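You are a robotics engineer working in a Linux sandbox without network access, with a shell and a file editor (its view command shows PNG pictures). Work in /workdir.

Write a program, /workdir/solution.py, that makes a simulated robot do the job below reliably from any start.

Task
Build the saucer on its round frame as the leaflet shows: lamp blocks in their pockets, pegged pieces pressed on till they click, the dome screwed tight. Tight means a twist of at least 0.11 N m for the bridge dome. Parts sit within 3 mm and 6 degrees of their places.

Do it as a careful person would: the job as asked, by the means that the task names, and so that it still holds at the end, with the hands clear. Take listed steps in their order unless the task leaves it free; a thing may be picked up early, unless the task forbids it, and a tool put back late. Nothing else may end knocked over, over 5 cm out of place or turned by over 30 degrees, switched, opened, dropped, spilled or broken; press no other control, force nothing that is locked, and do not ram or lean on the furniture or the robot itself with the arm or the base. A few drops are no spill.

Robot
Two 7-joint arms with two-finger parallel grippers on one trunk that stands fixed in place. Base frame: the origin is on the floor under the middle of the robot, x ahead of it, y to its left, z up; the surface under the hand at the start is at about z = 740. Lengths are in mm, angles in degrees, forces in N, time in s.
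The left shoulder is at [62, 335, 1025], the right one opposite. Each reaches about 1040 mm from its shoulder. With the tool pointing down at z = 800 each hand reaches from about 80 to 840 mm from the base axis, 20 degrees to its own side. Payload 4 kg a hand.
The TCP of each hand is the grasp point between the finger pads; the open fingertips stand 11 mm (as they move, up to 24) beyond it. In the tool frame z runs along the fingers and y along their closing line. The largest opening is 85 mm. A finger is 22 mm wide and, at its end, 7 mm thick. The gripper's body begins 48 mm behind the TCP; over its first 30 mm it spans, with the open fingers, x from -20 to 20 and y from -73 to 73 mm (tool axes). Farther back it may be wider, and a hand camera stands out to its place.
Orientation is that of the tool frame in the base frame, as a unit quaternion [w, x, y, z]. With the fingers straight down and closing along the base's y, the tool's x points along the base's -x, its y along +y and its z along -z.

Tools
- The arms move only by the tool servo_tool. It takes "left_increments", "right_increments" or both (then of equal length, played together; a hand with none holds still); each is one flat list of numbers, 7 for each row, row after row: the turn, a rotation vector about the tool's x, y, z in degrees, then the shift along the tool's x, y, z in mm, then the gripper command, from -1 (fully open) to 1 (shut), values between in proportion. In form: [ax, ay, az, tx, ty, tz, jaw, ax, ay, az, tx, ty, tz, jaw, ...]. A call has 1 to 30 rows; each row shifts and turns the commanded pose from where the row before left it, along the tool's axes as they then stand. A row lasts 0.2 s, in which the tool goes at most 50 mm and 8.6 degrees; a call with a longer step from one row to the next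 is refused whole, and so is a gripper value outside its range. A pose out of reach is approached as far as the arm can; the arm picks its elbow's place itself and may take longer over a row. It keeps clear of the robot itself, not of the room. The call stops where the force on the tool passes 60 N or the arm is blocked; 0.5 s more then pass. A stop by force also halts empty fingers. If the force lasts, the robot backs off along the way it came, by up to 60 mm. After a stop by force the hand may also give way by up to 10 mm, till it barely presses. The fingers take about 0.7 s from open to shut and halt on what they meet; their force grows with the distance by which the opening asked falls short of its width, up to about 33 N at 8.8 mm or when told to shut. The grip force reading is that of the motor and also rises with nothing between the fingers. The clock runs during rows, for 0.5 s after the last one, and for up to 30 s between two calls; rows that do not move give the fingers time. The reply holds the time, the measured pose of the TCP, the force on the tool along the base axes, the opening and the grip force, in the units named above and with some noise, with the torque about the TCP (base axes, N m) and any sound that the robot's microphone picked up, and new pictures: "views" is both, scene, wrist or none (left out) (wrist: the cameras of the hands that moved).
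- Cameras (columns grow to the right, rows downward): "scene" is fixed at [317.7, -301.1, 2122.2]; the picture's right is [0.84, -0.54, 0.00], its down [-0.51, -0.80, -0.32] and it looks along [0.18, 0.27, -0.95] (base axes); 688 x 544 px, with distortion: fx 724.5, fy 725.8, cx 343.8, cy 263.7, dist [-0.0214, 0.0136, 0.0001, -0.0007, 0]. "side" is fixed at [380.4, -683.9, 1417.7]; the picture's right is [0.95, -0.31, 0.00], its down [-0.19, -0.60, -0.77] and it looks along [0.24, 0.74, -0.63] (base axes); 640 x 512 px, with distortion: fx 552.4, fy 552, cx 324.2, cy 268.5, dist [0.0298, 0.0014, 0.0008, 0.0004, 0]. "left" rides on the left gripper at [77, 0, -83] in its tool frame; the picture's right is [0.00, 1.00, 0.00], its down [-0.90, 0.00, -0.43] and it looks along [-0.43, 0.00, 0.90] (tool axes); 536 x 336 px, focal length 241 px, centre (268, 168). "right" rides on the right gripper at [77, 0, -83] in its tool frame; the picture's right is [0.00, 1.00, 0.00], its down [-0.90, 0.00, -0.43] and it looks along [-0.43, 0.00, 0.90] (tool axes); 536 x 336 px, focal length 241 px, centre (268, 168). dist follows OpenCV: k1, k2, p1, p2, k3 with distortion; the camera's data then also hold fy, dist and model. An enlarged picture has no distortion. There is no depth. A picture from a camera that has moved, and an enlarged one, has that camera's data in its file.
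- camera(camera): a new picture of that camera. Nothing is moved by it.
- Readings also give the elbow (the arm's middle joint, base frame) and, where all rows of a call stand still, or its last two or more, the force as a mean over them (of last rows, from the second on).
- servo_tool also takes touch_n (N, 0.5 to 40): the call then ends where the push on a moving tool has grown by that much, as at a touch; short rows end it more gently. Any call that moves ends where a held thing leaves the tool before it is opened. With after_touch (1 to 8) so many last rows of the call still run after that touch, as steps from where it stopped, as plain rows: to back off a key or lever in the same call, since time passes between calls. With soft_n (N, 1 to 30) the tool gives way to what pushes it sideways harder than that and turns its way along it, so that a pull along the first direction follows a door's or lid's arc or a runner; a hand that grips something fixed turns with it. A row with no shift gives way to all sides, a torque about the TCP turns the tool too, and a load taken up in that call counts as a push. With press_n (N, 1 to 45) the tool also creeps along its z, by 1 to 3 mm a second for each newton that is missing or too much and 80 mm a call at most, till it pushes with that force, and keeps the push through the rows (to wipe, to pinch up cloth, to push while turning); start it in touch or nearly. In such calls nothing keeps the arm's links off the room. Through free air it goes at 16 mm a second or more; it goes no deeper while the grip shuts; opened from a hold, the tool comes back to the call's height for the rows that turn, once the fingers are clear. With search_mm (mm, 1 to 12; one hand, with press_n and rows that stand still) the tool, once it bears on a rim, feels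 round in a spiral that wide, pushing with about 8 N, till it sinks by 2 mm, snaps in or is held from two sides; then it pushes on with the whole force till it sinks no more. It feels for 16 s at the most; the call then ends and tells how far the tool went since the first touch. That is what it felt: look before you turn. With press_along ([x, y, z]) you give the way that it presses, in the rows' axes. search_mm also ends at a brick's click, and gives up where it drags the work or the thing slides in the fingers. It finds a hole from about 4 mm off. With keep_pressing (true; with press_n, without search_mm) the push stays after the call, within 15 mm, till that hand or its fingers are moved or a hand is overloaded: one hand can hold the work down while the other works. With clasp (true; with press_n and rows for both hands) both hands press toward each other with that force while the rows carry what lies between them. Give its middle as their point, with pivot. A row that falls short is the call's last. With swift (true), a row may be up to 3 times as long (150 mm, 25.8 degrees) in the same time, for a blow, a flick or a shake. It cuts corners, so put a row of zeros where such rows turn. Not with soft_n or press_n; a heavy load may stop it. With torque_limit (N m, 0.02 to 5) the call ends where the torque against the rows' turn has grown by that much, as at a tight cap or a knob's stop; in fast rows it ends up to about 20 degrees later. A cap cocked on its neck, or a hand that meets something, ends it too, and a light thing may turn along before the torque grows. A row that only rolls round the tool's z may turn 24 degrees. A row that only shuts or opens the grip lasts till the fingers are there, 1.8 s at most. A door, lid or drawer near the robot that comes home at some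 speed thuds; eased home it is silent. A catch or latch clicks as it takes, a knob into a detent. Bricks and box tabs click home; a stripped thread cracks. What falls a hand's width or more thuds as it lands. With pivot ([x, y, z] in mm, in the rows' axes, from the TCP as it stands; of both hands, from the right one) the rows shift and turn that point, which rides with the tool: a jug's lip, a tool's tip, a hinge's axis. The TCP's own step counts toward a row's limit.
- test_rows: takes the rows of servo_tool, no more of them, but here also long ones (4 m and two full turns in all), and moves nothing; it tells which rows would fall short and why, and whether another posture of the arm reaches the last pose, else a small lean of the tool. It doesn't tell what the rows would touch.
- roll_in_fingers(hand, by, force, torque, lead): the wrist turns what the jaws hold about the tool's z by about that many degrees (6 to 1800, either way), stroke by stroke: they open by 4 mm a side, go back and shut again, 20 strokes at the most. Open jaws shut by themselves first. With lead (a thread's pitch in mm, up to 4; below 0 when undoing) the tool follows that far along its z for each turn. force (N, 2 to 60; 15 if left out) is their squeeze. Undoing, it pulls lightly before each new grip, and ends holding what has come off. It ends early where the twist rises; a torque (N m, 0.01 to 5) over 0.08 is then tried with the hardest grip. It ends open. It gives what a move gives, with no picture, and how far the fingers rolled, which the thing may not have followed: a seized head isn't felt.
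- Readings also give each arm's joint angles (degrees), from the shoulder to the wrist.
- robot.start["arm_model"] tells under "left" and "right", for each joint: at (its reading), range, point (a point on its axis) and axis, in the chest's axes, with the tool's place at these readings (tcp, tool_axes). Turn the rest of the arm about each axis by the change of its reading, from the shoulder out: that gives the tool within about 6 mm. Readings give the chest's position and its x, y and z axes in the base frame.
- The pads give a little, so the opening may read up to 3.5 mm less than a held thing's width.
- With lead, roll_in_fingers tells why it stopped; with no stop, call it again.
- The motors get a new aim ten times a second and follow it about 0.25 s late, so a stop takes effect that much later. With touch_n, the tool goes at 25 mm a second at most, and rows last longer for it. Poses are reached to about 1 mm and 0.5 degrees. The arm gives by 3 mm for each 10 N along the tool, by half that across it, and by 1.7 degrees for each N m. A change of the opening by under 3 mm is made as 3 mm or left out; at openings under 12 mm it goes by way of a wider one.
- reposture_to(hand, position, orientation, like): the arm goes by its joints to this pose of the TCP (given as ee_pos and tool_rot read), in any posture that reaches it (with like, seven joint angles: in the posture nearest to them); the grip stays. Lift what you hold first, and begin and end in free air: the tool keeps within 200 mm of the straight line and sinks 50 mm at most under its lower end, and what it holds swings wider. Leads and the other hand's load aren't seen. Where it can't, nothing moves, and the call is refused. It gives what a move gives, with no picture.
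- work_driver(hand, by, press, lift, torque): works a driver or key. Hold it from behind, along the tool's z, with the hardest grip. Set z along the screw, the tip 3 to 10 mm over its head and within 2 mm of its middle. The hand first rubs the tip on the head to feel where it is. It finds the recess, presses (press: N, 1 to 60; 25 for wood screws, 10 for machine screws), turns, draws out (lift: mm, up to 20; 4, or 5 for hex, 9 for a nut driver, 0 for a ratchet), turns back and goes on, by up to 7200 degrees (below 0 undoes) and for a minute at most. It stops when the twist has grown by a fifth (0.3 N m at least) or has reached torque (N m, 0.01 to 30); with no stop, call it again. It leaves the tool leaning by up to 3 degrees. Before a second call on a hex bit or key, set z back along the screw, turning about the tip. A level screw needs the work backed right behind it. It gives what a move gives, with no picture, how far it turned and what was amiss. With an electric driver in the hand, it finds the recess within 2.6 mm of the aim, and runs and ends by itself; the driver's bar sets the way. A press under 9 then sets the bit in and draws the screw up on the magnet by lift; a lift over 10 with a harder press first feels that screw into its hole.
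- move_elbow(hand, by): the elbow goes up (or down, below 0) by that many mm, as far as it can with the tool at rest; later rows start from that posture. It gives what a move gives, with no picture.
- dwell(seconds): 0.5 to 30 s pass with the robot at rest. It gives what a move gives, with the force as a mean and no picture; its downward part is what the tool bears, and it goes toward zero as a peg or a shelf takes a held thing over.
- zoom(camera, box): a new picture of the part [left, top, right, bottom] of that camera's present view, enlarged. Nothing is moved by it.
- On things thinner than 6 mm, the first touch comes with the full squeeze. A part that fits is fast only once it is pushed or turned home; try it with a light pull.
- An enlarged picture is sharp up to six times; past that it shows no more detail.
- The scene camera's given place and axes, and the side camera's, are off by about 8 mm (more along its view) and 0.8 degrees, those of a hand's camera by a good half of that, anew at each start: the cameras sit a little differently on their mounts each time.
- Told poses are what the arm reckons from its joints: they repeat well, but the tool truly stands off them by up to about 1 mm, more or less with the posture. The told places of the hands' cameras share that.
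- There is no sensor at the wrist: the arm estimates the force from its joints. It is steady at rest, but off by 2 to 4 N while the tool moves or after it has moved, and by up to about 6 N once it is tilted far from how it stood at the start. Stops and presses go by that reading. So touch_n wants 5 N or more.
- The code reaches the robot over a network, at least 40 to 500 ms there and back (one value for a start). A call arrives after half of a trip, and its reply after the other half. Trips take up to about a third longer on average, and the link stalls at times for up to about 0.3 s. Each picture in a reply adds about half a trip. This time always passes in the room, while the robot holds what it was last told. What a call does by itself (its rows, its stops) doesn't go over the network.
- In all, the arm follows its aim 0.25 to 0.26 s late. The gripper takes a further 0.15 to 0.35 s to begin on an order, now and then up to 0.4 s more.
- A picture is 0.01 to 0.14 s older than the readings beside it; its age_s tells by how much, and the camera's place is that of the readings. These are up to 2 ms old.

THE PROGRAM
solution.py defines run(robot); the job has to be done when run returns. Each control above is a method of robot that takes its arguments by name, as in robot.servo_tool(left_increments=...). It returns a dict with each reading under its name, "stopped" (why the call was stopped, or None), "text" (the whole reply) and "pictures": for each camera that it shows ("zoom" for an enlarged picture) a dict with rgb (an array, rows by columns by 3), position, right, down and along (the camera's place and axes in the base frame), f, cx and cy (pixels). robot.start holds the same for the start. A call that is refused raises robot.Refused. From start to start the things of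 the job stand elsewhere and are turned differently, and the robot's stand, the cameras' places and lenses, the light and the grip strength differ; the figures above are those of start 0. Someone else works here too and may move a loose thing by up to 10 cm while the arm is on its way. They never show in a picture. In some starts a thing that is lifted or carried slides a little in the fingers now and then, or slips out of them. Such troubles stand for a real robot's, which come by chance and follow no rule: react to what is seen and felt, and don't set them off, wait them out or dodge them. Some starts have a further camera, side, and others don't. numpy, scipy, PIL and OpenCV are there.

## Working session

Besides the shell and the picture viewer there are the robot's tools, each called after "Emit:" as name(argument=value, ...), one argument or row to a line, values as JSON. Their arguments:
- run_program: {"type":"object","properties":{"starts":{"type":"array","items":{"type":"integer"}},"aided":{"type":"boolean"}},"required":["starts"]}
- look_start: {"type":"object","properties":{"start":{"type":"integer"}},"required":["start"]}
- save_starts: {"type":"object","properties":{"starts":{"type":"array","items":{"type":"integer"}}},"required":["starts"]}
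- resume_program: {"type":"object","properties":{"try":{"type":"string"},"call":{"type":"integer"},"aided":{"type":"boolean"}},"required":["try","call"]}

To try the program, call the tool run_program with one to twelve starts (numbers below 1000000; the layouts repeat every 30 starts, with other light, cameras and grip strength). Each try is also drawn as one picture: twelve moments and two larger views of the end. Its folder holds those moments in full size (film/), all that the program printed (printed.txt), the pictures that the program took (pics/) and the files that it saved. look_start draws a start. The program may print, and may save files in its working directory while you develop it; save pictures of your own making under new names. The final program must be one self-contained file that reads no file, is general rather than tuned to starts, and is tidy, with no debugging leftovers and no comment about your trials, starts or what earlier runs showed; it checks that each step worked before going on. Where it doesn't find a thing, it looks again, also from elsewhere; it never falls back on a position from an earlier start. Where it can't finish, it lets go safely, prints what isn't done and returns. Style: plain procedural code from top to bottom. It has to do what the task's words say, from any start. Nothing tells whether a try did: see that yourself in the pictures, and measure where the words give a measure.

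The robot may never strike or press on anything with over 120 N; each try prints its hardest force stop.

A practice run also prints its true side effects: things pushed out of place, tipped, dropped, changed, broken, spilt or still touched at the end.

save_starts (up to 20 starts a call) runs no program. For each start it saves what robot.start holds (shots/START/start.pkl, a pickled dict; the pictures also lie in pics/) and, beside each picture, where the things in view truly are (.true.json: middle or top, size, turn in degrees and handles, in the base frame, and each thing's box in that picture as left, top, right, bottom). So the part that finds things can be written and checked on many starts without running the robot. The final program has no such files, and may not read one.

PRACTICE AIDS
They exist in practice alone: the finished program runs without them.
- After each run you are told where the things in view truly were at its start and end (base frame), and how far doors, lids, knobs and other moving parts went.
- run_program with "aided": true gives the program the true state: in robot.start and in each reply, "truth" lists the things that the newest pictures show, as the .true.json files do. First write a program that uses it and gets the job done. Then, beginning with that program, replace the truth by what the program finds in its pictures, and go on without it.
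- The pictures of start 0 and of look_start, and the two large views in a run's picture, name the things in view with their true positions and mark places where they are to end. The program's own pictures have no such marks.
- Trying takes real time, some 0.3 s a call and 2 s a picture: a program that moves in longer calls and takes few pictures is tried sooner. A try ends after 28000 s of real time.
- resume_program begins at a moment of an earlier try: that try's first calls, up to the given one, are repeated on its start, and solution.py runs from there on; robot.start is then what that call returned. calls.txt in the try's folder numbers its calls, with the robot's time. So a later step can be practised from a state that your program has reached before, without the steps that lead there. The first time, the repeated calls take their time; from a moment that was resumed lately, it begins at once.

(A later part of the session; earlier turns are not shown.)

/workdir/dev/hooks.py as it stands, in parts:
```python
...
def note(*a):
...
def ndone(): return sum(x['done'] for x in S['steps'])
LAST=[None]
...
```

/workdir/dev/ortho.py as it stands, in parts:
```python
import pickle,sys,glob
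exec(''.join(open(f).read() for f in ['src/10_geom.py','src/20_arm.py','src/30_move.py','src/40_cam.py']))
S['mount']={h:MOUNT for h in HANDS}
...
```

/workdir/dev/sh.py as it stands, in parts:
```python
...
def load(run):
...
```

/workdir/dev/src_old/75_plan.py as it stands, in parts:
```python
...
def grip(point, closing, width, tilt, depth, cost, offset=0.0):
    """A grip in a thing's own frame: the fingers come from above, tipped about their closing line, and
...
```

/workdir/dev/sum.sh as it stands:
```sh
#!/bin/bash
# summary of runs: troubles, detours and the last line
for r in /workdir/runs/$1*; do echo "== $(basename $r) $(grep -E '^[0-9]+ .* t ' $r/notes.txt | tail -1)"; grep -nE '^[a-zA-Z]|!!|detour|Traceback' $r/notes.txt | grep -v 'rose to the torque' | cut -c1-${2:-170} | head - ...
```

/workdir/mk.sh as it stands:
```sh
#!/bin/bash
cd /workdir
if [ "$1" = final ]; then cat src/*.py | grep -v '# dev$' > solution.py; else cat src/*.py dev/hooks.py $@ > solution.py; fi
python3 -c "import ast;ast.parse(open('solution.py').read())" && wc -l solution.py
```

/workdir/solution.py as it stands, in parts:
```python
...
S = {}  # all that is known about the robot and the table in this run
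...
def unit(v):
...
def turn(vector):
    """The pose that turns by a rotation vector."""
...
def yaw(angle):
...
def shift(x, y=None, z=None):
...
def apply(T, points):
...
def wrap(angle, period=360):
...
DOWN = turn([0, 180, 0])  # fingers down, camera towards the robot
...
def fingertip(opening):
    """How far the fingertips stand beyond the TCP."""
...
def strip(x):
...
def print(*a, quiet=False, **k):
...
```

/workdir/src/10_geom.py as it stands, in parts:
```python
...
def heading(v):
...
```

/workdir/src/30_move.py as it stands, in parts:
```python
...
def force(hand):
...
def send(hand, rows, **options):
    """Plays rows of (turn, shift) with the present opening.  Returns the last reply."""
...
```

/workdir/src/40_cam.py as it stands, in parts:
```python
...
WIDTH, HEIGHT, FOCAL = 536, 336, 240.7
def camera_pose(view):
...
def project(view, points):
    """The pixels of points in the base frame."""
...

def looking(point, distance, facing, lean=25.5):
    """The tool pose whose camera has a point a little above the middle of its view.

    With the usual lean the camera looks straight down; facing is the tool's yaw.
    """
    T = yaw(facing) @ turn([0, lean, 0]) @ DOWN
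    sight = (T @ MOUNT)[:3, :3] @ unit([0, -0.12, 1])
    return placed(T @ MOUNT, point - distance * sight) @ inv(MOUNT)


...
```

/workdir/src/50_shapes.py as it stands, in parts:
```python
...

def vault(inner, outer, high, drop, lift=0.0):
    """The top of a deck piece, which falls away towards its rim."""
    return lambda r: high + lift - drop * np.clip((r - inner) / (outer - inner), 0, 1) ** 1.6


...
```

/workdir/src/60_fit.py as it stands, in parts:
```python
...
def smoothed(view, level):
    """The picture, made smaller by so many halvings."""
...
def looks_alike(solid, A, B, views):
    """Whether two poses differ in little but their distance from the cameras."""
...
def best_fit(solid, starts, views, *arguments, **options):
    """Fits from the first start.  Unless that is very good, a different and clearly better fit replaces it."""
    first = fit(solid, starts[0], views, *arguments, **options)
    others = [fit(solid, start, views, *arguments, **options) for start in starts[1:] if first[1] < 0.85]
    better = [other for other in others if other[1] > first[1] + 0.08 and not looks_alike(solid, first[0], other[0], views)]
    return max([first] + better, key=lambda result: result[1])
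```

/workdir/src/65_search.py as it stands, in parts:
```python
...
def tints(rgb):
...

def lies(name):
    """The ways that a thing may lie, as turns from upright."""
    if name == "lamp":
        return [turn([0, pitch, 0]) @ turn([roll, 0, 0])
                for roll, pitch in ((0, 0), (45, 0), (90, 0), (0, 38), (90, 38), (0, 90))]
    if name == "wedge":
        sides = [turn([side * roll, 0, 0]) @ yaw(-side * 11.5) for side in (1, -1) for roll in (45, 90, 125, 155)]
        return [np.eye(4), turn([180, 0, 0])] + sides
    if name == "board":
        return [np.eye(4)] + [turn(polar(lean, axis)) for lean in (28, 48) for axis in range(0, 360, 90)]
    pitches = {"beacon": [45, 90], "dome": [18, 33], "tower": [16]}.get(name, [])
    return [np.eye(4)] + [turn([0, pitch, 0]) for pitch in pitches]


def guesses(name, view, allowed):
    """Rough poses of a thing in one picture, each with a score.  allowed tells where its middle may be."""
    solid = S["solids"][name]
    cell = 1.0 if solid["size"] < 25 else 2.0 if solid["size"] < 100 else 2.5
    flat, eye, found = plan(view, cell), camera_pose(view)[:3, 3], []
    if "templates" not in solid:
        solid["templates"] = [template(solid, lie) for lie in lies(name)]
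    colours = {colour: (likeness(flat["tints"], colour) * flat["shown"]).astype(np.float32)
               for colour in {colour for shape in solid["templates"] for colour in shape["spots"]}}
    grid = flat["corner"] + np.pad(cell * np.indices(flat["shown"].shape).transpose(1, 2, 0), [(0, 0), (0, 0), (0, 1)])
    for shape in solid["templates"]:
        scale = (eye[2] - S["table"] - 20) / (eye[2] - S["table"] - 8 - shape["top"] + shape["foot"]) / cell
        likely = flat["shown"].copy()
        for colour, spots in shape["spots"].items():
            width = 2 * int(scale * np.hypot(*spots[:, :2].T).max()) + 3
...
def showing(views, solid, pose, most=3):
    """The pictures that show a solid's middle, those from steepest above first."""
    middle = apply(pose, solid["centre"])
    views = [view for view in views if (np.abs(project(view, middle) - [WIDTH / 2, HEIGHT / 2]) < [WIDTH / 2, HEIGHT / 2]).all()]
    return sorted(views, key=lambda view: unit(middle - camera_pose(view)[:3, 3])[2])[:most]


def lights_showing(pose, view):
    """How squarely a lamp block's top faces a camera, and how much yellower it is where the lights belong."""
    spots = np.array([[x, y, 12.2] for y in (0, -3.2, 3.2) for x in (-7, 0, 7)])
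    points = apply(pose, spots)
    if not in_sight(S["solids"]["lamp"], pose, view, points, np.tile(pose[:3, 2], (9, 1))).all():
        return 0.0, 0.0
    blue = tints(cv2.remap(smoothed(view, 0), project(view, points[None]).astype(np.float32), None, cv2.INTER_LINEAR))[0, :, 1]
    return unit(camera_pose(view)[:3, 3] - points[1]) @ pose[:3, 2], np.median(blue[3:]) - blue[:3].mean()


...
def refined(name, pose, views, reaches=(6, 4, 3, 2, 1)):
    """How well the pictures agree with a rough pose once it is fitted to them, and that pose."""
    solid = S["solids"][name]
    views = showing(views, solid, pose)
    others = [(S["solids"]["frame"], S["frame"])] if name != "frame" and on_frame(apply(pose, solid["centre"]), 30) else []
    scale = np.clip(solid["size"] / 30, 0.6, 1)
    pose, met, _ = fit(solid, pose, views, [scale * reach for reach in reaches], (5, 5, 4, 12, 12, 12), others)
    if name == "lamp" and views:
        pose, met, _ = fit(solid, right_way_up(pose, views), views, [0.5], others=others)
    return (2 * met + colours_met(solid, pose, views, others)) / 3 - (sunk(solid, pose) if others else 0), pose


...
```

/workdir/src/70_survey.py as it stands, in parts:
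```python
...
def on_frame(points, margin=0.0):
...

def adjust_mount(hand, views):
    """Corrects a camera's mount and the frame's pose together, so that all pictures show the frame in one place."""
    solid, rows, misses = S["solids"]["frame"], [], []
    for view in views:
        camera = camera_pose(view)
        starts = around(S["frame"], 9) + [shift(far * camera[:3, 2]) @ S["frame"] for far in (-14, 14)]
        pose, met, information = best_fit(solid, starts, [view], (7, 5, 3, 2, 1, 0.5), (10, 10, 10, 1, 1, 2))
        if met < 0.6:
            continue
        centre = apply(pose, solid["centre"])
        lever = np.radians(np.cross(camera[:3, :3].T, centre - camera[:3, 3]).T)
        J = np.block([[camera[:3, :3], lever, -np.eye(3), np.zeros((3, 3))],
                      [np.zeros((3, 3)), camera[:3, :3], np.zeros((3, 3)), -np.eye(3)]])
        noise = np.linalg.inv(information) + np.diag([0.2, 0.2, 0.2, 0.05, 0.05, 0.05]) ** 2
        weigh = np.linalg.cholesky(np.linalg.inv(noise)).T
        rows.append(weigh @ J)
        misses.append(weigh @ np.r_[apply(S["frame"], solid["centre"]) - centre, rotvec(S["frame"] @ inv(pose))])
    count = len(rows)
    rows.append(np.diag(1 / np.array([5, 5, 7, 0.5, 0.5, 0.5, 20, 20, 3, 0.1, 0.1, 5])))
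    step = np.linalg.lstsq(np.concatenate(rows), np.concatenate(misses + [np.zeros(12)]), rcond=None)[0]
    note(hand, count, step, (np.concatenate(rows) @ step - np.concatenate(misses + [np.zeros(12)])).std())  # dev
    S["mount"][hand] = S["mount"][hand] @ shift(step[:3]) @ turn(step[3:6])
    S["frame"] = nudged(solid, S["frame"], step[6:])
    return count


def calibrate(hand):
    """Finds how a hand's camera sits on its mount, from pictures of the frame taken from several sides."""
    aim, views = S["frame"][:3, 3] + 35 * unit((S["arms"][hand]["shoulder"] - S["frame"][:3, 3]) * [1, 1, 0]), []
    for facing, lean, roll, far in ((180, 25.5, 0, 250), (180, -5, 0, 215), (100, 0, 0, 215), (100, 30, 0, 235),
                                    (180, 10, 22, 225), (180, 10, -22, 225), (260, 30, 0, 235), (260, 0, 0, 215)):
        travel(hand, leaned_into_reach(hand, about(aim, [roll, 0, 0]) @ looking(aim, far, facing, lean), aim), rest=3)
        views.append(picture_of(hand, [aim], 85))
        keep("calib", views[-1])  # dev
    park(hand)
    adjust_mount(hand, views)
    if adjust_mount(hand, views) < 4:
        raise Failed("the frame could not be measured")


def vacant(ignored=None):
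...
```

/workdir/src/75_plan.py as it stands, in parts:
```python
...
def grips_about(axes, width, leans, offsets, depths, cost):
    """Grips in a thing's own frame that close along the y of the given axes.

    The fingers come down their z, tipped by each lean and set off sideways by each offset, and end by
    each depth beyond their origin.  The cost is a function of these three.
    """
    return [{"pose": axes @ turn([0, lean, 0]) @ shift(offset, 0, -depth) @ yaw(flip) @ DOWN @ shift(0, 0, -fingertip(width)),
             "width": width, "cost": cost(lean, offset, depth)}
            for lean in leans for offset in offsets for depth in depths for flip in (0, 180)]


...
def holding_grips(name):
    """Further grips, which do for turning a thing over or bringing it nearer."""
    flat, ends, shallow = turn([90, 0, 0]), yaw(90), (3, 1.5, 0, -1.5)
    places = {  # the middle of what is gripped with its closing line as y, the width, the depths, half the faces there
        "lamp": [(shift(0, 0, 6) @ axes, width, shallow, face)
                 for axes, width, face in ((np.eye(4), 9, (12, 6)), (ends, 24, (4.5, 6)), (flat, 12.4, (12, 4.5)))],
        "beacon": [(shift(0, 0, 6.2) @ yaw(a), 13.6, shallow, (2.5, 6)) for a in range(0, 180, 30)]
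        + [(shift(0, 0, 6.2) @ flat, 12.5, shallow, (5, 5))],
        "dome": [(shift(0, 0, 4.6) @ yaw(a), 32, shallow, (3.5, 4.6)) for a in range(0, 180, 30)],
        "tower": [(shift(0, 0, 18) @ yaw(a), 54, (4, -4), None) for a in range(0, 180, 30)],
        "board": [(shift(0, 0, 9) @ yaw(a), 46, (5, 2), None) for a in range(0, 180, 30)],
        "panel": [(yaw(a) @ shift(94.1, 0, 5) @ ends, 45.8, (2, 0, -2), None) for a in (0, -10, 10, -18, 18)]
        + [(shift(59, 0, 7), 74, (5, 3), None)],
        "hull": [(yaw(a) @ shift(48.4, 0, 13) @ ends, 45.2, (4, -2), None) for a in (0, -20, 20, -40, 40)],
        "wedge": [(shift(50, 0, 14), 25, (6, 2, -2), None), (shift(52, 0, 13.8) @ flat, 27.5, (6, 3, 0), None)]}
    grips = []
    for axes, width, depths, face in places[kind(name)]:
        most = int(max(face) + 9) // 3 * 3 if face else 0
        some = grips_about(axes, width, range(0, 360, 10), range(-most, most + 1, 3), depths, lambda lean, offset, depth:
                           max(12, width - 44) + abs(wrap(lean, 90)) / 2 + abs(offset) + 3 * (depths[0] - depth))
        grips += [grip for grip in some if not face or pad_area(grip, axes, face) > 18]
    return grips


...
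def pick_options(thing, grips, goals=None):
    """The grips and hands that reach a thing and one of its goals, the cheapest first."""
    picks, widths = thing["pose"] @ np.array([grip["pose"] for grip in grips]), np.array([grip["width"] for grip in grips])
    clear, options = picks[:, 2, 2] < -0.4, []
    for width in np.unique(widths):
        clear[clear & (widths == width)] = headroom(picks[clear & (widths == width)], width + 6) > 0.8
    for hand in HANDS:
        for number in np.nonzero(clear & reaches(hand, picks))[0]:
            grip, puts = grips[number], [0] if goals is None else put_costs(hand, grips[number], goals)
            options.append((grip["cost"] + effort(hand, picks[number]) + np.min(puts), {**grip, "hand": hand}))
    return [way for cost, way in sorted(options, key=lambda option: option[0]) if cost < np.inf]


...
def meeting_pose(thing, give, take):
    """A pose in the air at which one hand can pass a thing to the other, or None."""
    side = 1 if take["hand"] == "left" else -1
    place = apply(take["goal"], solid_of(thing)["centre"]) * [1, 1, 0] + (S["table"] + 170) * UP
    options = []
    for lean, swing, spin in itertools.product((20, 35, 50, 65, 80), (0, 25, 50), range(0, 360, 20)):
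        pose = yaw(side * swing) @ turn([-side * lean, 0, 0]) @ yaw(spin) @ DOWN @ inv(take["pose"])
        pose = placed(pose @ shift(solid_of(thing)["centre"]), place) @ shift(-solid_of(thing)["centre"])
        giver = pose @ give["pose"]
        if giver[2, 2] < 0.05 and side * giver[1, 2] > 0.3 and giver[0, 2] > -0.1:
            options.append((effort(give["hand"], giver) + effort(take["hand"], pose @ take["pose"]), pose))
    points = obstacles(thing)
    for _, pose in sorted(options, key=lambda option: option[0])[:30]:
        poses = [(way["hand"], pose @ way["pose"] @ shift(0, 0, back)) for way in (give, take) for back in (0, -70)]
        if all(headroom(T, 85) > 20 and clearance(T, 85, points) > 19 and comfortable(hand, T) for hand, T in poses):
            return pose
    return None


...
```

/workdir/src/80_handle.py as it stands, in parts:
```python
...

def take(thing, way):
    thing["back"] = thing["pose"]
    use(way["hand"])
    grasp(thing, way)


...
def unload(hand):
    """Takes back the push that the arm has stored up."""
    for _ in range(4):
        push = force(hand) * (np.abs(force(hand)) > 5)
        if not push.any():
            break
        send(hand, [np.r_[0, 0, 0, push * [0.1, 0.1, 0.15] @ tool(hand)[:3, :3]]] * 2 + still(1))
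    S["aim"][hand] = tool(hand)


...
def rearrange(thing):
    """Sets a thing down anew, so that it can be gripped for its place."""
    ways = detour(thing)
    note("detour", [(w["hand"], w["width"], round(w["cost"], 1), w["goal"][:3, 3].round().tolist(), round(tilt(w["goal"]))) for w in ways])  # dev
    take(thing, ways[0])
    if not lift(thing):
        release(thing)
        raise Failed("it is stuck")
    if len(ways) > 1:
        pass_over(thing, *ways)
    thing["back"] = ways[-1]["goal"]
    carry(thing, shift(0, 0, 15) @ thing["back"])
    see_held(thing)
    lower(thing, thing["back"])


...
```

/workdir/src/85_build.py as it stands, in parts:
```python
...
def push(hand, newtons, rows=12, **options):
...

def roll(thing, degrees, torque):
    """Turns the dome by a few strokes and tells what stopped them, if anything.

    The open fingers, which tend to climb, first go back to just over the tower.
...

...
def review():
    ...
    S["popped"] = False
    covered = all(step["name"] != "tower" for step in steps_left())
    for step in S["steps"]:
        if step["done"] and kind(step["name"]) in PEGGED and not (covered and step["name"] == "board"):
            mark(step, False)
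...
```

```bash
cd /workdir && ./mk.sh final && cp solution.py /tmp/final_check.py && cat > dev/lint.py <<'EOF'
import ast, sys, re, builtins
src = open(sys.argv[1]).read()
tree = ast.parse(src)
defs = {}
for n in tree.body:
    if isinstance(n, (ast.FunctionDef, ast.ClassDef)): defs[n.name] = n.lineno
    elif isinstance(n, ast.Assign):
        for t in n.targets:
            for m in ast.walk(t):
                if isinstance(m, ast.Name): defs[m.id] = n.lineno
    elif isinstance(n, (ast.Import, ast.ImportFrom)):
        for a in n.names: defs[a.asname or a.name] = n.lineno
loads = {}
for n in ast.walk(tree):
    if isinstance(n, ast.Name) and isinstance(n.ctx, ast.Load): loads[n.id] = loads.get(n.id, 0) + 1
print('unused globals:', [d for d in defs if d not in loads and d != 'run'])
for f in ast.walk(tree):
    if isinstance(f, ast.FunctionDef) and f in tree.body:
        st, ld = {}, set()
        for n in ast.walk(f):
            if isinstance(n, ast.Name):
                if isinstance(n.ctx, ast.Store): st[n.id] = n.lineno
                else: ld.add(n.id)
            elif isinstance(n, ast.arg): st[n.arg] = n.lineno
            elif isinstance(n, ast.FunctionDef) and n is not f: st[n.name] = n.lineno
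        un = [k for k in st if k not in ld and k != '_']
        if un: print('unused local', f.name, un)
        und = [k for k in ld if k not in st and k not in defs and not hasattr(builtins, k)]
        if und: print('UNDEFINED', f.name, und)
        sh = [k for k in st if k in defs]
        if sh: print('shadows', f.name, sh)
for i, l in enumerate(src.splitlines(), 1):
    if len(l) > 120: print('long', i, len(l), l.strip()[:70])
keys = re.findall(r'S\["(\w+)"\]', src)
print({k: keys.count(k) for k in set(keys)})
EOF
python3 dev/lint.py solution.py
```

```text
2253 solution.py
unused globals: []
UNDEFINED attempt ['trouble']
UNDEFINED call ['refusal']
shadows over_things ['ground']
shadows looking ['distance']
shadows vault ['lift']
shadows smoothed ['level']
shadows find_edges ['level']
shadows fit ['reaches']
shadows level_view ['level']
shadows lies ['roll']
shadows showing ['middle']
shadows refined ['reaches']
shadows calibrate ['roll']
shadows viewpoints ['roll']
shadows spot_goals ['lies']
shadows meeting_pose ['take', 'swing']
shadows passing_ways ['take']
shadows detour ['lies']
shadows unload ['push']
shadows pass_over ['take']
shadows let_go ['lies']
UNDEFINED install ['trouble']
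shadows review ['covered']
long 898 124 better = [other for other in others if other[1] > first[1] + 0.08 and 
long 1103 129 views = [view for view in views if (np.abs(project(view, middle) - [WI
long 1113 127 blue = tints(cv2.remap(smoothed(view, 0), project(view, points[None]).
long 1146 123 others = [(S["solids"]["frame"], S["frame"])] if name != "frame" and o
long 1523 126 return [{"pose": axes @ turn([0, lean, 0]) @ shift(offset, 0, -depth) 
long 1569 121 some = grips_about(axes, width, range(0, 360, 10), range(-most, most +
long 1642 123 picks, widths = thing["pose"] @ np.array([grip["pose"] for grip in gri
{'mount': 3, 'doubt': 4, 'popped': 4, 'table': 23, 'held': 6, 'frame': 29, 'pieces': 4, 'aim': 15, 'opening': 4, 'arms': 12, 'chest': 4, 'steps': 4, 'leaflet': 6, 'parked': 2, 'solids': 25, 'bad_grips': 4, 'mat': 21, 'cast': 3, 'busy': 6, 'loose': 10, 'robot': 3, 'reply': 9, 'heard': 3}
```

```bash
cd /workdir && cat dev/ed.py && cp -r src dev/src_025 && python3 - <<'EOF'
import re
exec(open('dev/ed.py').read())
def rsub(f, pat, rep, count=0):
    p = 'src/' + f; s = open(p).read(); t, n = re.subn(pat, rep, s, count=count); assert n, (f, pat); open(p, 'w').write(t); print(f, pat, n)
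def s1(f, a, b):
    p = 'src/' + f; s = open(p).read(); assert s.count(a) == 1, (f, a, s.count(a)); open(p, 'w').write(s.replace(a, b))
rsub('30_move.py', r'\bground\b', 'relief')
s1('40_cam.py', 'def looking(point, distance, facing', 'def looking(point, far, facing')
s1('40_cam.py', 'point - distance * sight', 'point - far * sight')
s1('50_shapes.py', 'drop, lift=0.0)', 'drop, extra=0.0)')
s1('50_shapes.py', 'high + lift - drop', 'high + extra - drop')
rsub('50_shapes.py', r'\blevel\(', 'at_height(')
rsub('75_plan.py', r'(?<![\w"])reaches\(', 'can_reach(')
s1('85_build.py', 'def roll(thing', 'def turn_dome(thing')
rsub('85_build.py', r'(?<![\w"])roll\(thing', 'turn_dome(thing')
s1('65_search.py', 'def lies(name)', 'def possible_lies(name)')
s1('65_search.py', 'for lie in lies(name)', 'for lie in possible_lies(name)')
s1('80_handle.py', 'def take(thing', 'def pick_up(thing')
s1('80_handle.py', '    take(thing, ways[0])', '    pick_up(thing, ways[0])')
s1('85_build.py', '    take(thing, way)', '    pick_up(thing, way)')
s1('75_plan.py', 'for lean, swing, spin in', 'for lean, turned, spin in')
s1('75_plan.py', 'yaw(side * swing)', 'yaw(side * turned)')
s1('80_handle.py', '''        push = force(hand) * (np.abs(force(hand)) > 5)
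        if not push.any():
            break
        send(hand, [np.r_[0, 0, 0, push * [''', '''        load = force(hand) * (np.abs(force(hand)) > 5)
        if not load.any():
            break
        send(hand, [np.r_[0, 0, 0, load * [''')
s1('85_build.py', '    covered = all(step', '    hidden = all(step')
s1('85_build.py', 'not (covered and', 'not (hidden and')
s1('60_fit.py', '''    better = [other for other in others if other[1] > first[1] + 0.08 and not looks_alike(solid, first[0], other[0], views)]''',
'''    better = [other for other in others
              if other[1] > first[1] + 0.08 and not looks_alike(solid, first[0], other[0], views)]''')
s1('65_search.py', '''    middle = apply(pose, solid["centre"])
    views = [view for view in views if (np.abs(project(view, middle) - [WIDTH / 2, HEIGHT / 2]) < [WIDTH / 2, HEIGHT / 2]).all()]
    return sorted(views, key=lambda view: unit(middle - camera_pose(view)[:3, 3])[2])[:most]''',
'''    centre, half = apply(pose, solid["centre"]), np.array([WIDTH, HEIGHT]) / 2
    views = [view for view in views if (np.abs(project(view, centre) - half) < half).all()]
    return sorted(views, key=lambda view: unit(centre - camera_pose(view)[:3, 3])[2])[:most]''')
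s1('65_search.py', '''    blue = tints(cv2.remap(smoothed(view, 0), project(view, points[None]).astype(np.float32), None, cv2.INTER_LINEAR))[0, :, 1]
''', '''    pixels = project(view, points[None]).astype(np.float32)
    blue = tints(cv2.remap(smoothed(view, 0), pixels, None, cv2.INTER_LINEAR))[0, :, 1]
''')
s1('65_search.py', '''    others = [(S["solids"]["frame"], S["frame"])] if name != "frame" and on_frame(apply(pose, solid["centre"]), 30) else []
''', '''    near_frame = name != "frame" and on_frame(apply(pose, solid["centre"]), 30)
    others = [(S["solids"]["frame"], S["frame"])] if near_frame else []
''')
s1('75_plan.py', '''    return [{"pose": axes @ turn([0, lean, 0]) @ shift(offset, 0, -depth) @ yaw(flip) @ DOWN @ shift(0, 0, -fingertip(width)),
''', '''    hand = DOWN @ shift(0, 0, -fingertip(width))
    return [{"pose": axes @ turn([0, lean, 0]) @ shift(offset, 0, -depth) @ yaw(flip) @ hand,
''')
s1('75_plan.py', '''        some = grips_about(axes, width, range(0, 360, 10), range(-most, most + 1, 3), depths, lambda lean, offset, depth:
                           max(12, width - 44) + abs(wrap(lean, 90)) / 2 + abs(offset) + 3 * (depths[0] - depth))
''', '''
        def cost(lean, offset, depth):
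            return max(12, width - 44) + abs(wrap(lean, 90)) / 2 + abs(offset) + 3 * (depths[0] - depth)

        some = grips_about(axes, width, range(0, 360, 10), range(-most, most + 1, 3), depths, cost)
''')
s1('75_plan.py', '''    picks, widths = thing["pose"] @ np.array([grip["pose"] for grip in grips]), np.array([grip["width"] for grip in grips])
''', '''    picks = thing["pose"] @ np.array([grip["pose"] for grip in grips])
    widths = np.array([grip["width"] for grip in grips])
''')
s1('70_survey.py', '''    adjust_mount(hand, views)
    if adjust_mount(hand, views) < 4:
''', '''    if adjust_mount(hand, views) < 4:
        adjust_mount(hand, views)
    if adjust_mount(hand, views) < 4:
''')
EOF
./mk.sh final && python3 dev/lint.py solution.py; grep -n "take(\|roll(\|reaches(\| lies(\|level(" dev/*.py | grep -v "^dev/t[0-9]" | head
```

```text
import os; os.chdir('/workdir')
def sub(f,a,b):
    s=open(f).read(); assert s.count(a)==1,(f,s.count(a),a); open(f,'w').write(s.replace(a,b))
def func(f,name,new):
    import re
    s=open(f).read(); a=s.index('def %s('%name); m=re.search(r'\n\n\n(?=\S)',s[a:]); b=a+m.start()+1 if m else len(s)
    open(f,'w').write(s[:a]+new.strip('\n')+'\n'+s[b:]) if new.strip() else open(f,'w').write(s[:a]+s[b+2:])
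30_move.py \bground\b 5
50_shapes.py \blevel\( 6
75_plan.py (?<![\w"])reaches\( 3
85_build.py (?<![\w"])roll\(thing 2
2262 solution.py
unused globals: []
UNDEFINED attempt ['trouble']
UNDEFINED call ['refusal']
UNDEFINED install ['trouble']
{'solids': 25, 'popped': 4, 'opening': 4, 'arms': 12, 'aim': 15, 'steps': 4, 'bad_grips': 4, 'held': 6, 'reply': 9, 'chest': 4, 'frame': 29, 'table': 23, 'loose': 10, 'robot': 3, 'mat': 21, 'cast': 3, 'heard': 3, 'mount': 3, 'parked': 2, 'busy': 6, 'doubt': 4, 'leaflet': 6, 'pieces': 4}
dev/ba.py:61:            P=model(x); uv=proj(p,mv(x,i),P); t=np.roll(uv.reshape(9,-1,2),1,1)-np.roll(uv.reshape(9,-1,2),-1,1); t=t.reshape(-1,2); n=t[:,::-1]*[1,-1]; n/=np.linalg.norm(n,axis=1)[:,None]
dev/main_b.py:17:    take(thing, way, views)
dev/x_screw.py:14:    def roll(**k):
dev/x_screw.py:20:        if roll(by=320, force=20, torque=0.15, lead=1.0)['stopped']: break
dev/x_screw.py:24:        roll(by=90, force=20, torque=t, lead=1.0)
```

```bash
cd /workdir && cat dev/x_review.py; cat > dev/x_look.py <<'EOF'

_checkpoint = checkpoint
def checkpoint(step):
    new = step is not LAST[0]
    _checkpoint(step)
    if new and ndone() in (4, 10, 14, 17, 19):
        note('forced look_over, frame', S['frame'][:3, 3], heading(S['frame'][:3, 0]))
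        S['doubt'] = True
EOF
./mk.sh dev/x_look.py
```

```text
def finale():
    if steps_left(): return
    print('20 review t', S['reply']['time'], quiet=True)
    review()
2344 solution.py
```

Emit:
run_program(
  starts=[31,63,95,127,159,190],
)

```text
start 31: the program ran to its end; ended at 1979 s after 754 calls; force stops 0; side effects: none; picture: runs/026_start31/film.png
truly, at the start (base frame, mm): window lamp block middle [420.0, 138.0, 752.0], turned -177.0 degrees; window lamp block middle [439.0, 187.0, 756.0], turned 100.0 degrees; window lamp block middle [485.0, 191.0, 756.0], turned 90.0 degrees; window lamp block middle [456.0, -11.0, 756.0], turned 0.0 degrees; window lamp block middle [416.0, -56.0, 744.0], turned -114.0 degrees; window lamp block middle [456.0, -95.0, 756.0], turned 0.0 degrees; bridge tower middle [652.0, -387.0, 768.0], turned -95.0 degrees; red hatch deck panel middle [588.0, 224.0, 757.0], turned -126.0 degrees; yellow hatch deck panel middle [460.0, 424.0, 757.0], turned -39.0 degrees; blue hatch deck panel middle [722.0, 362.0, 757.0], turned 147.0 degrees; green hatch deck panel middle [586.0, 368.0, 757.0], turned 64.0 degrees; orange hatch deck panel middle [744.0, 207.0, 757.0], turned -26.0 degrees; black hatch deck panel middle [455.0, 263.0, 757.0], turned -176.0 degrees; purple band hull piece middle [761.0, -237.0, 762.0], turned -37.0 degrees; white band hull piece middle [451.0, -188.0, 764.0], turned -133.0 degrees; teal band hull piece middle [624.0, -243.0, 764.0], turned 131.0 degrees
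truly, at the end (base frame, mm): window lamp block middle [609.0, -83.0, 759.0], turned 174.0 degrees; window lamp block middle [537.0, 55.0, 759.0], turned -118.0 degrees; window lamp block middle [611.0, 104.0, 759.0], turned 6.0 degrees; window lamp block middle [692.0, -51.0, 759.0], turned 50.0 degrees; window lamp block middle [537.0, -33.0, 759.0], turned -62.0 degrees; window lamp block middle [692.0, 70.0, 759.0], turned -49.0 degrees; bridge tower middle [620.0, 10.0, 776.0], turned -64.0 degrees; red hatch deck panel middle [691.0, 71.0, 765.0], turned -90.0 degrees; yellow hatch deck panel middle [610.0, 99.0, 765.0], turned -90.0 degrees; blue hatch deck panel middle [542.0, 59.0, 765.0], turned -90.0 degrees; green hatch deck panel middle [541.0, -38.0, 765.0], turned -90.0 degrees; orange hatch deck panel middle [609.0, -78.0, 765.0], turned -90.0 degrees; black hatch deck panel middle [691.0, -52.0, 765.0], turned -90.0 degrees; purple band hull piece middle [635.0, 49.0, 772.0], turned -90.0 degrees; white band hull piece middle [577.0, 10.0, 772.0], turned -90.0 degrees; teal band hull piece middle [635.0, -28.0, 772.0], turned -90.0 degrees
lamp: the fingers missed it
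The saucer is built.

start 63: the program ran to its end; ended at 1769 s after 783 calls; force stops 0; side effects: none; picture: runs/026_start63/film.png
truly, at the start (base frame, mm): window lamp block middle [261.0, -1.0, 744.0], turned 89.0 degrees; window lamp block middle [261.0, -135.0, 744.0], turned -76.0 degrees; window lamp block middle [303.0, -86.0, 756.0], turned 129.0 degrees; window lamp block middle [267.0, 64.0, 746.0], turned 88.0 degrees; window lamp block middle [284.0, -377.0, 756.0], turned 168.0 degrees; window lamp block middle [311.0, -44.0, 756.0], turned 97.0 degrees; bridge tower middle [482.0, -428.0, 768.0], turned 15.0 degrees; red hatch deck panel middle [438.0, 174.0, 757.0], turned -126.0 degrees; yellow hatch deck panel middle [301.0, 326.0, 757.0], turned 111.0 degrees; blue hatch deck panel middle [573.0, 284.0, 757.0], turned -164.0 degrees; green hatch deck panel middle [436.0, 318.0, 757.0], turned 64.0 degrees; orange hatch deck panel middle [586.0, 161.0, 757.0], turned 126.0 degrees; black hatch deck panel middle [293.0, 188.0, 757.0], turned 119.0 degrees; purple band hull piece middle [588.0, -236.0, 764.0], turned -130.0 degrees; white band hull piece middle [285.0, -232.0, 764.0], turned 139.0 degrees; teal band hull piece middle [437.0, -255.0, 764.0], turned -22.0 degrees
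truly, at the end (base frame, mm): window lamp block middle [460.0, -134.0, 759.0], turned -6.0 degrees; window lamp block middle [387.0, -85.0, 759.0], turned 118.0 degrees; window lamp block middle [388.0, 4.0, 759.0], turned -118.0 degrees; window lamp block middle [543.0, -101.0, 759.0], turned 50.0 degrees; window lamp block middle [460.0, 53.0, 759.0], turned -174.0 degrees; window lamp block middle [542.0, 21.0, 759.0], turned 130.0 degrees; bridge tower middle [470.0, -40.0, 776.0], turned 14.0 degrees; red hatch deck panel middle [541.0, 22.0, 766.0], turned -90.0 degrees; yellow hatch deck panel middle [459.0, 48.0, 766.0], turned -90.0 degrees; blue hatch deck panel middle [392.0, 8.0, 766.0], turned -90.0 degrees; green hatch deck panel middle [392.0, -89.0, 765.0], turned -90.0 degrees; orange hatch deck panel middle [459.0, -128.0, 765.0], turned -90.0 degrees; black hatch deck panel middle [541.0, -102.0, 765.0], turned -90.0 degrees; purple band hull piece middle [486.0, -2.0, 772.0], turned -90.0 degrees; white band hull piece middle [427.0, -40.0, 772.0], turned -90.0 degrees; teal band hull piece middle [486.0, -79.0, 772.0], turned -90.0 degrees
white hull: it does not lie right in the fingers
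The saucer is built.

start 95: the program ran to its end; ended at 1672 s after 753 calls; force stops 0; side effects: none; picture: runs/026_start95/film.png
truly, at the start (base frame, mm): window lamp block middle [391.0, -42.0, 756.0], turned 8.0 degrees; window lamp block middle [371.0, -102.0, 753.0], turned -23.0 degrees; window lamp block middle [364.0, 70.0, 744.0], turned -18.0 degrees; window lamp block middle [412.0, 128.0, 756.0], turned 63.0 degrees; window lamp block middle [406.0, -3.0, 756.0], turned 0.0 degrees; window lamp block middle [366.0, 4.0, 744.0], turned 85.0 degrees; bridge tower middle [425.0, -320.0, 768.0], turned -179.0 degrees; red hatch deck panel middle [538.0, 274.0, 757.0], turned -126.0 degrees; yellow hatch deck panel middle [435.0, 413.0, 757.0], turned 178.0 degrees; blue hatch deck panel middle [665.0, 418.0, 757.0], turned -39.0 degrees; green hatch deck panel middle [536.0, 418.0, 757.0], turned 64.0 degrees; orange hatch deck panel middle [688.0, 284.0, 757.0], turned -65.0 degrees; black hatch deck panel middle [440.0, 270.0, 757.0], turned -53.0 degrees; purple band hull piece middle [676.0, -140.0, 764.0], turned 119.0 degrees; white band hull piece middle [439.0, -155.0, 764.0], turned 87.0 degrees; teal band hull piece middle [537.0, -155.0, 764.0], turned -22.0 degrees
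truly, at the end (base frame, mm): window lamp block middle [487.0, 104.0, 759.0], turned 62.0 degrees; window lamp block middle [643.0, -1.0, 759.0], turned 50.0 degrees; window lamp block middle [560.0, -33.0, 759.0], turned 174.0 degrees; window lamp block middle [642.0, 120.0, 759.0], turned -50.0 degrees; window lamp block middle [561.0, 154.0, 759.0], turned 6.0 degrees; window lamp block middle [487.0, 16.0, 759.0], turned 118.0 degrees; bridge tower middle [571.0, 61.0, 776.0], turned 2.0 degrees; red hatch deck panel middle [641.0, 122.0, 765.0], turned -90.0 degrees; yellow hatch deck panel middle [559.0, 148.0, 766.0], turned -90.0 degrees; blue hatch deck panel middle [492.0, 109.0, 766.0], turned -90.0 degrees; green hatch deck panel middle [492.0, 11.0, 765.0], turned -90.0 degrees; orange hatch deck panel middle [560.0, -28.0, 765.0], turned -90.0 degrees; black hatch deck panel middle [641.0, -2.0, 765.0], turned -90.0 degrees; purple band hull piece middle [586.0, 98.0, 772.0], turned -90.0 degrees; white band hull piece middle [527.0, 60.0, 773.0], turned -90.0 degrees; teal band hull piece middle [586.0, 22.0, 772.0], turned -90.0 degrees
The saucer is built.

start 127: the program ran to its end; ended at 1762 s after 764 calls; force stops 0; side effects: none; picture: runs/026_start127/film.png
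truly, at the start (base frame, mm): window lamp block middle [369.0, 65.0, 746.0], turned -104.0 degrees; window lamp block middle [399.0, -64.0, 756.0], turned -3.0 degrees; window lamp block middle [397.0, -29.0, 756.0], turned 146.0 degrees; window lamp block middle [366.0, 11.0, 746.0], turned -70.0 degrees; window lamp block middle [406.0, -103.0, 756.0], turned 0.0 degrees; window lamp block middle [392.0, -137.0, 756.0], turned -27.0 degrees; bridge tower middle [610.0, -446.0, 768.0], turned 175.0 degrees; red hatch deck panel middle [538.0, 174.0, 757.0], turned -126.0 degrees; yellow hatch deck panel middle [405.0, 360.0, 757.0], turned -127.0 degrees; blue hatch deck panel middle [732.0, 300.0, 753.0], turned 6.0 degrees; green hatch deck panel middle [536.0, 318.0, 757.0], turned 64.0 degrees; orange hatch deck panel middle [687.0, 144.0, 757.0], turned 74.0 degrees; black hatch deck panel middle [440.0, 170.0, 757.0], turned -53.0 degrees; purple band hull piece middle [637.0, -255.0, 764.0], turned -155.0 degrees; white band hull piece middle [417.0, -249.0, 764.0], turned -55.0 degrees; teal band hull piece middle [537.0, -255.0, 764.0], turned -22.0 degrees
truly, at the end (base frame, mm): window lamp block middle [487.0, -84.0, 759.0], turned 118.0 degrees; window lamp block middle [487.0, 4.0, 759.0], turned 62.0 degrees; window lamp block middle [643.0, 21.0, 759.0], turned 130.0 degrees; window lamp block middle [560.0, -134.0, 759.0], turned 174.0 degrees; window lamp block middle [560.0, 53.0, 759.0], turned 6.0 degrees; window lamp block middle [642.0, -101.0, 759.0], turned 50.0 degrees; bridge tower middle [570.0, -40.0, 776.0], turned -12.0 degrees; red hatch deck panel middle [641.0, 22.0, 765.0], turned -90.0 degrees; yellow hatch deck panel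 middle [560.0, 48.0, 766.0], turned -90.0 degrees; blue hatch deck panel middle [492.0, 8.0, 765.0], turned -90.0 degrees; green hatch deck panel middle [492.0, -89.0, 765.0], turned -90.0 degrees; orange hatch deck panel middle [559.0, -128.0, 765.0], turned -90.0 degrees; black hatch deck panel middle [641.0, -102.0, 765.0], turned -90.0 degrees; purple band hull piece middle [586.0, -2.0, 772.0], turned -90.0 degrees; white band hull piece middle [527.0, -40.0, 772.0], turned -90.0 degrees; teal band hull piece middle [585.0, -79.0, 772.0], turned -90.0 degrees
blue panel: it does not lie right in the fingers
The saucer is built.

start 159: the program ran to its end; ended at 1606 s after 701 calls; force stops 0; side effects: none; picture: runs/026_start159/film.png
truly, at the start (base frame, mm): window lamp block middle [401.0, 200.0, 756.0], turned -30.0 degrees; window lamp block middle [366.0, 20.0, 744.0], turned -81.0 degrees; window lamp block middle [428.0, 40.0, 756.0], turned 178.0 degrees; window lamp block middle [381.0, -143.0, 756.0], turned -48.0 degrees; window lamp block middle [385.0, -332.0, 756.0], turned 169.0 degrees; window lamp block middle [419.0, 2.0, 756.0], turned -79.0 degrees; bridge tower middle [571.0, -293.0, 768.0], turned -99.0 degrees; red hatch deck panel middle [538.0, 274.0, 757.0], turned -126.0 degrees; yellow hatch deck panel middle [409.0, 489.0, 755.0], turned -39.0 degrees; blue hatch deck panel middle [728.0, 411.0, 753.0], turned 82.0 degrees; green hatch deck panel middle [536.0, 418.0, 757.0], turned 64.0 degrees; orange hatch deck panel middle [631.0, 270.0, 757.0], turned 8.0 degrees; black hatch deck panel middle [402.0, 292.0, 757.0], turned -173.0 degrees; purple band hull piece middle [637.0, -155.0,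 764.0], turned -155.0 degrees; white band hull piece middle [439.0, -155.0, 764.0], turned 87.0 degrees; teal band hull piece middle [537.0, -155.0, 764.0], turned -22.0 degrees
truly, at the end (base frame, mm): window lamp block middle [560.0, 154.0, 759.0], turned 6.0 degrees; window lamp block middle [487.0, 15.0, 759.0], turned -62.0 degrees; window lamp block middle [487.0, 104.0, 759.0], turned -118.0 degrees; window lamp block middle [642.0, 121.0, 759.0], turned -50.0 degrees; window lamp block middle [560.0, -34.0, 759.0], turned 174.0 degrees; window lamp block middle [642.0, -1.0, 759.0], turned 50.0 degrees; bridge tower middle [569.0, 60.0, 776.0], turned 80.0 degrees; red hatch deck panel middle [641.0, 122.0, 765.0], turned -90.0 degrees; yellow hatch deck panel middle [559.0, 148.0, 765.0], turned -90.0 degrees; blue hatch deck panel middle [491.0, 109.0, 766.0], turned -90.0 degrees; green hatch deck panel middle [491.0, 11.0, 765.0], turned -90.0 degrees; orange hatch deck panel middle [560.0, -28.0, 765.0], turned -90.0 degrees; black hatch deck panel middle [641.0, -1.0, 765.0], turned -90.0 degrees; purple band hull piece middle [585.0, 99.0, 772.0], turned -90.0 degrees; white band hull piece middle [526.0, 60.0, 772.0], turned -90.0 degrees; teal band hull piece middle [585.0, 22.0, 772.0], turned -90.0 degrees
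The saucer is built.

start 190: the program ran to its end; ended at 1910 s after 828 calls; force stops 0; side effects: none; picture: runs/026_start190/film.png
truly, at the start (base frame, mm): window lamp block middle [315.0, 164.0, 744.0], turned -9.0 degrees; window lamp block middle [355.0, 81.0, 756.0], turned -48.0 degrees; window lamp block middle [367.0, 41.0, 756.0], turned -166.0 degrees; window lamp block middle [318.0, -48.0, 746.0], turned -113.0 degrees; window lamp block middle [313.0, -8.0, 744.0], turned 33.0 degrees; window lamp block middle [374.0, 167.0, 756.0], turned -73.0 degrees; bridge tower middle [498.0, -372.0, 766.0], turned -43.0 degrees; red hatch deck panel middle [488.0, 274.0, 757.0], turned -126.0 degrees; yellow hatch deck panel middle [363.0, 400.0, 757.0], turned -180.0 degrees; blue hatch deck panel middle [630.0, 403.0, 757.0], turned -88.0 degrees; green hatch deck panel middle [486.0, 418.0, 757.0], turned 64.0 degrees; orange hatch deck panel middle [581.0, 270.0, 757.0], turned 8.0 degrees; black hatch deck panel middle [390.0, 270.0, 757.0], turned -53.0 degrees; purple band hull piece middle [666.0, -242.0, 761.0], turned 52.0 degrees; white band hull piece middle [390.0, -155.0, 764.0], turned 87.0 degrees; teal band hull piece middle [487.0, -155.0, 764.0], turned -22.0 degrees
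truly, at the end (base frame, mm): window lamp block middle [510.0, -34.0, 759.0], turned 174.0 degrees; window lamp block middle [437.0, 105.0, 759.0], turned 62.0 degrees; window lamp block middle [592.0, 121.0, 759.0], turned 130.0 degrees; window lamp block middle [592.0, -1.0, 759.0], turned 50.0 degrees; window lamp block middle [437.0, 16.0, 759.0], turned -62.0 degrees; window lamp block middle [510.0, 153.0, 759.0], turned 6.0 degrees; bridge tower middle [521.0, 60.0, 776.0], turned -135.0 degrees; red hatch deck panel middle [591.0, 122.0, 766.0], turned -90.0 degrees; yellow hatch deck panel middle [509.0, 148.0, 766.0], turned -90.0 degrees; blue hatch deck panel middle [441.0, 109.0, 765.0], turned -90.0 degrees; green hatch deck panel middle [441.0, 11.0, 765.0], turned -90.0 degrees; orange hatch deck panel middle [509.0, -28.0, 765.0], turned -90.0 degrees; black hatch deck panel middle [591.0, -2.0, 765.0], turned -90.0 degrees; purple band hull piece middle [535.0, 99.0, 772.0], turned -90.0 degrees; white band hull piece middle [476.0, 60.0, 773.0], turned -90.0 degrees; teal band hull piece middle [535.0, 22.0, 772.0], turned -90.0 degrees
yellow panel: it is no longer where it was
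green panel: the arm was stopped on its way
it slipped out of the fingers
The saucer is built.
```

```bash
cd /workdir && dev/sum.sh 026; grep -h -E "forced look_over|found frame" runs/026_start31/notes.txt runs/026_start190/notes.txt runs/026_start127/notes.txt
```

```text
== 026_start127 19 beacon t 1665.8 cpu 159
39:    detour [('left', 24, 21.0, [426.0, 45.0, 749.0], 0)]
174:    detour [('left', 24, 21.0, [426.0, 65.0, 749.0], 0)]
269:blue panel: it does not lie right in the fingers
586:The saucer is built.
== 026_start159 19 beacon t 1514.0 cpu 144
163:    detour [('right', 24, 18.0, [421.0, -22.0, 752.0], 25)]
536:The saucer is built.
== 026_start190 19 beacon t 1805.7 cpu 176
60:    detour [('right', 24, 38.0, [374.0, -41.0, 750.0], 0)]
152:    detour [('left', 12.4, 15.0, [377.0, 174.0, 754.0], 90)]
161:    detour [('left', 24, 18.0, [372.0, 167.0, 752.0], 25)]
192:    detour [('right', 12.4, 18.0, [377.0, -27.0, 754.0], 90)]
201:    detour [('right', 24, 18.0, [372.0, -22.0, 752.0], 25)]
254:yellow panel: it is no longer where it was
394:    !! stopped servo_tool stopped in row 8 (left hand): the held thing left the tool; the commanded pose is now the measured one
395:green panel: the arm was stopped on its way
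396:it slipped out of the fingers
608:The saucer is built.
== 026_start31 19 beacon t 1869.0 cpu 160
164:    detour [('right', 24, 25.5, [472.0, -71.0, 752.0], 25)]
177:lamp: the fingers missed it
512:    detour [('right', 32, 21.5, [498.0, -111.0, 750.0], 0)]
573:The saucer is built.
== 026_start63 19 beacon t 1671.5 cpu 147
85:    detour [('left', 24, 15.0, [323.0, 66.0, 749.0], 0)]
159:    detour [('left', 24, 22.5, [321.0, 47.0, 751.0], 25)]
190:    detour [('right', 24, 18.0, [321.0, 95.0, 751.0], 25)]
430:white hull: it does not lie right in the fingers
583:The saucer is built.
== 026_start95 19 beacon t 1579.7 cpu 148
145:    detour [('left', 12.4, 15.0, [428.0, 152.0, 754.0], 90)]
154:    detour [('left', 24, 18.0, [423.0, -35.0, 752.0], 25)]
184:    detour [('right', 24, 22.5, [422.0, -22.0, 752.0], 25)]
505:    detour [('right', 32, 32.5, [459.0, -130.0, 750.0], 0)]
566:The saucer is built.
    found frame 0.84 [614.65, 9.45, 751.96] 0.04 0.6
    forced look_over, frame [620.34, 10.37, 749.08] 0.04
    found frame 0.85 [621.07, 10.95, 750.36] 0.08 0.63
    found frame 0.85 [620.98, 10.99, 750.09] 0.02 0.63
    forced look_over, frame [619.32, 11.38, 750.99] -0.2
    found frame 0.84 [620.92, 10.69, 750.29] -0.01 0.57
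    forced look_over, frame [620.42, 10.25, 749.61] -0.34
    found frame 0.85 [620.29, 10.3, 751.74] -0.33 0.57
    forced look_over, frame [620.87, 10.51, 749.79] -0.23
    found frame 0.85 [620.69, 10.37, 751.12] -0.34 0.62
    forced look_over, frame [620.48, 10.25, 749.89] -0.3
    found frame 0.85 [620.82, 10.35, 751.32] -0.39 0.59
    found frame 0.85 [511.48, 59.69, 755.09] 0.11 0.61
    forced look_over, frame [519.39, 62.17, 749.77] -0.01
    found frame 0.85 [520.1, 62.59, 750.2] 0.06 0.63
    found frame 0.84 [519.8, 62.66, 750.1] 0.07 0.63
    forced look_over, frame [520.08, 61.5, 750.74] 0.17
    found frame 0.85 [520.08, 62.85, 750.54] 0.07 0.58
    found frame 0.86 [519.82, 62.68, 751.18] 0.13 0.52
    forced look_over, frame [519.43, 62.19, 750.06] -0.03
    found frame 0.87 [519.89, 62.63, 751.09] 0.13 0.56
    forced look_over, frame [519.45, 62.36, 749.67] 0.04
    found frame 0.84 [520.29, 62.67, 750.83] 0.1 0.58
    forced look_over, frame [519.22, 61.83, 750.53] 0.11
    found frame 0.86 [520.0, 62.57, 751.06] 0.08 0.57
    found frame 0.85 [565.24, -34.68, 752.66] -0.23 0.59
    forced look_over, frame [570.62, -42.04, 748.51] 0.29
    found frame 0.87 [571.07, -41.21, 749.42] 0.18 0.6
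    forced look_over, frame [570.85, -41.14, 750.31] 0.21
    found frame 0.86 [571.06, -41.18, 749.8] 0.17 0.58
    forced look_over, frame [571.27, -42.11, 749.29] 0.16
    found frame 0.86 [571.15, -41.66, 750.11] 0.13 0.56
    forced look_over, frame [572.04, -42.04, 749.98] 0.22
    found frame 0.86 [571.09, -41.4, 750.01] 0.13 0.59
    forced look_over, frame [571.54, -41.89, 749.59] 0.17
    found frame 0.84 [571.28, -41.67, 749.88] 0.13 0.58
```

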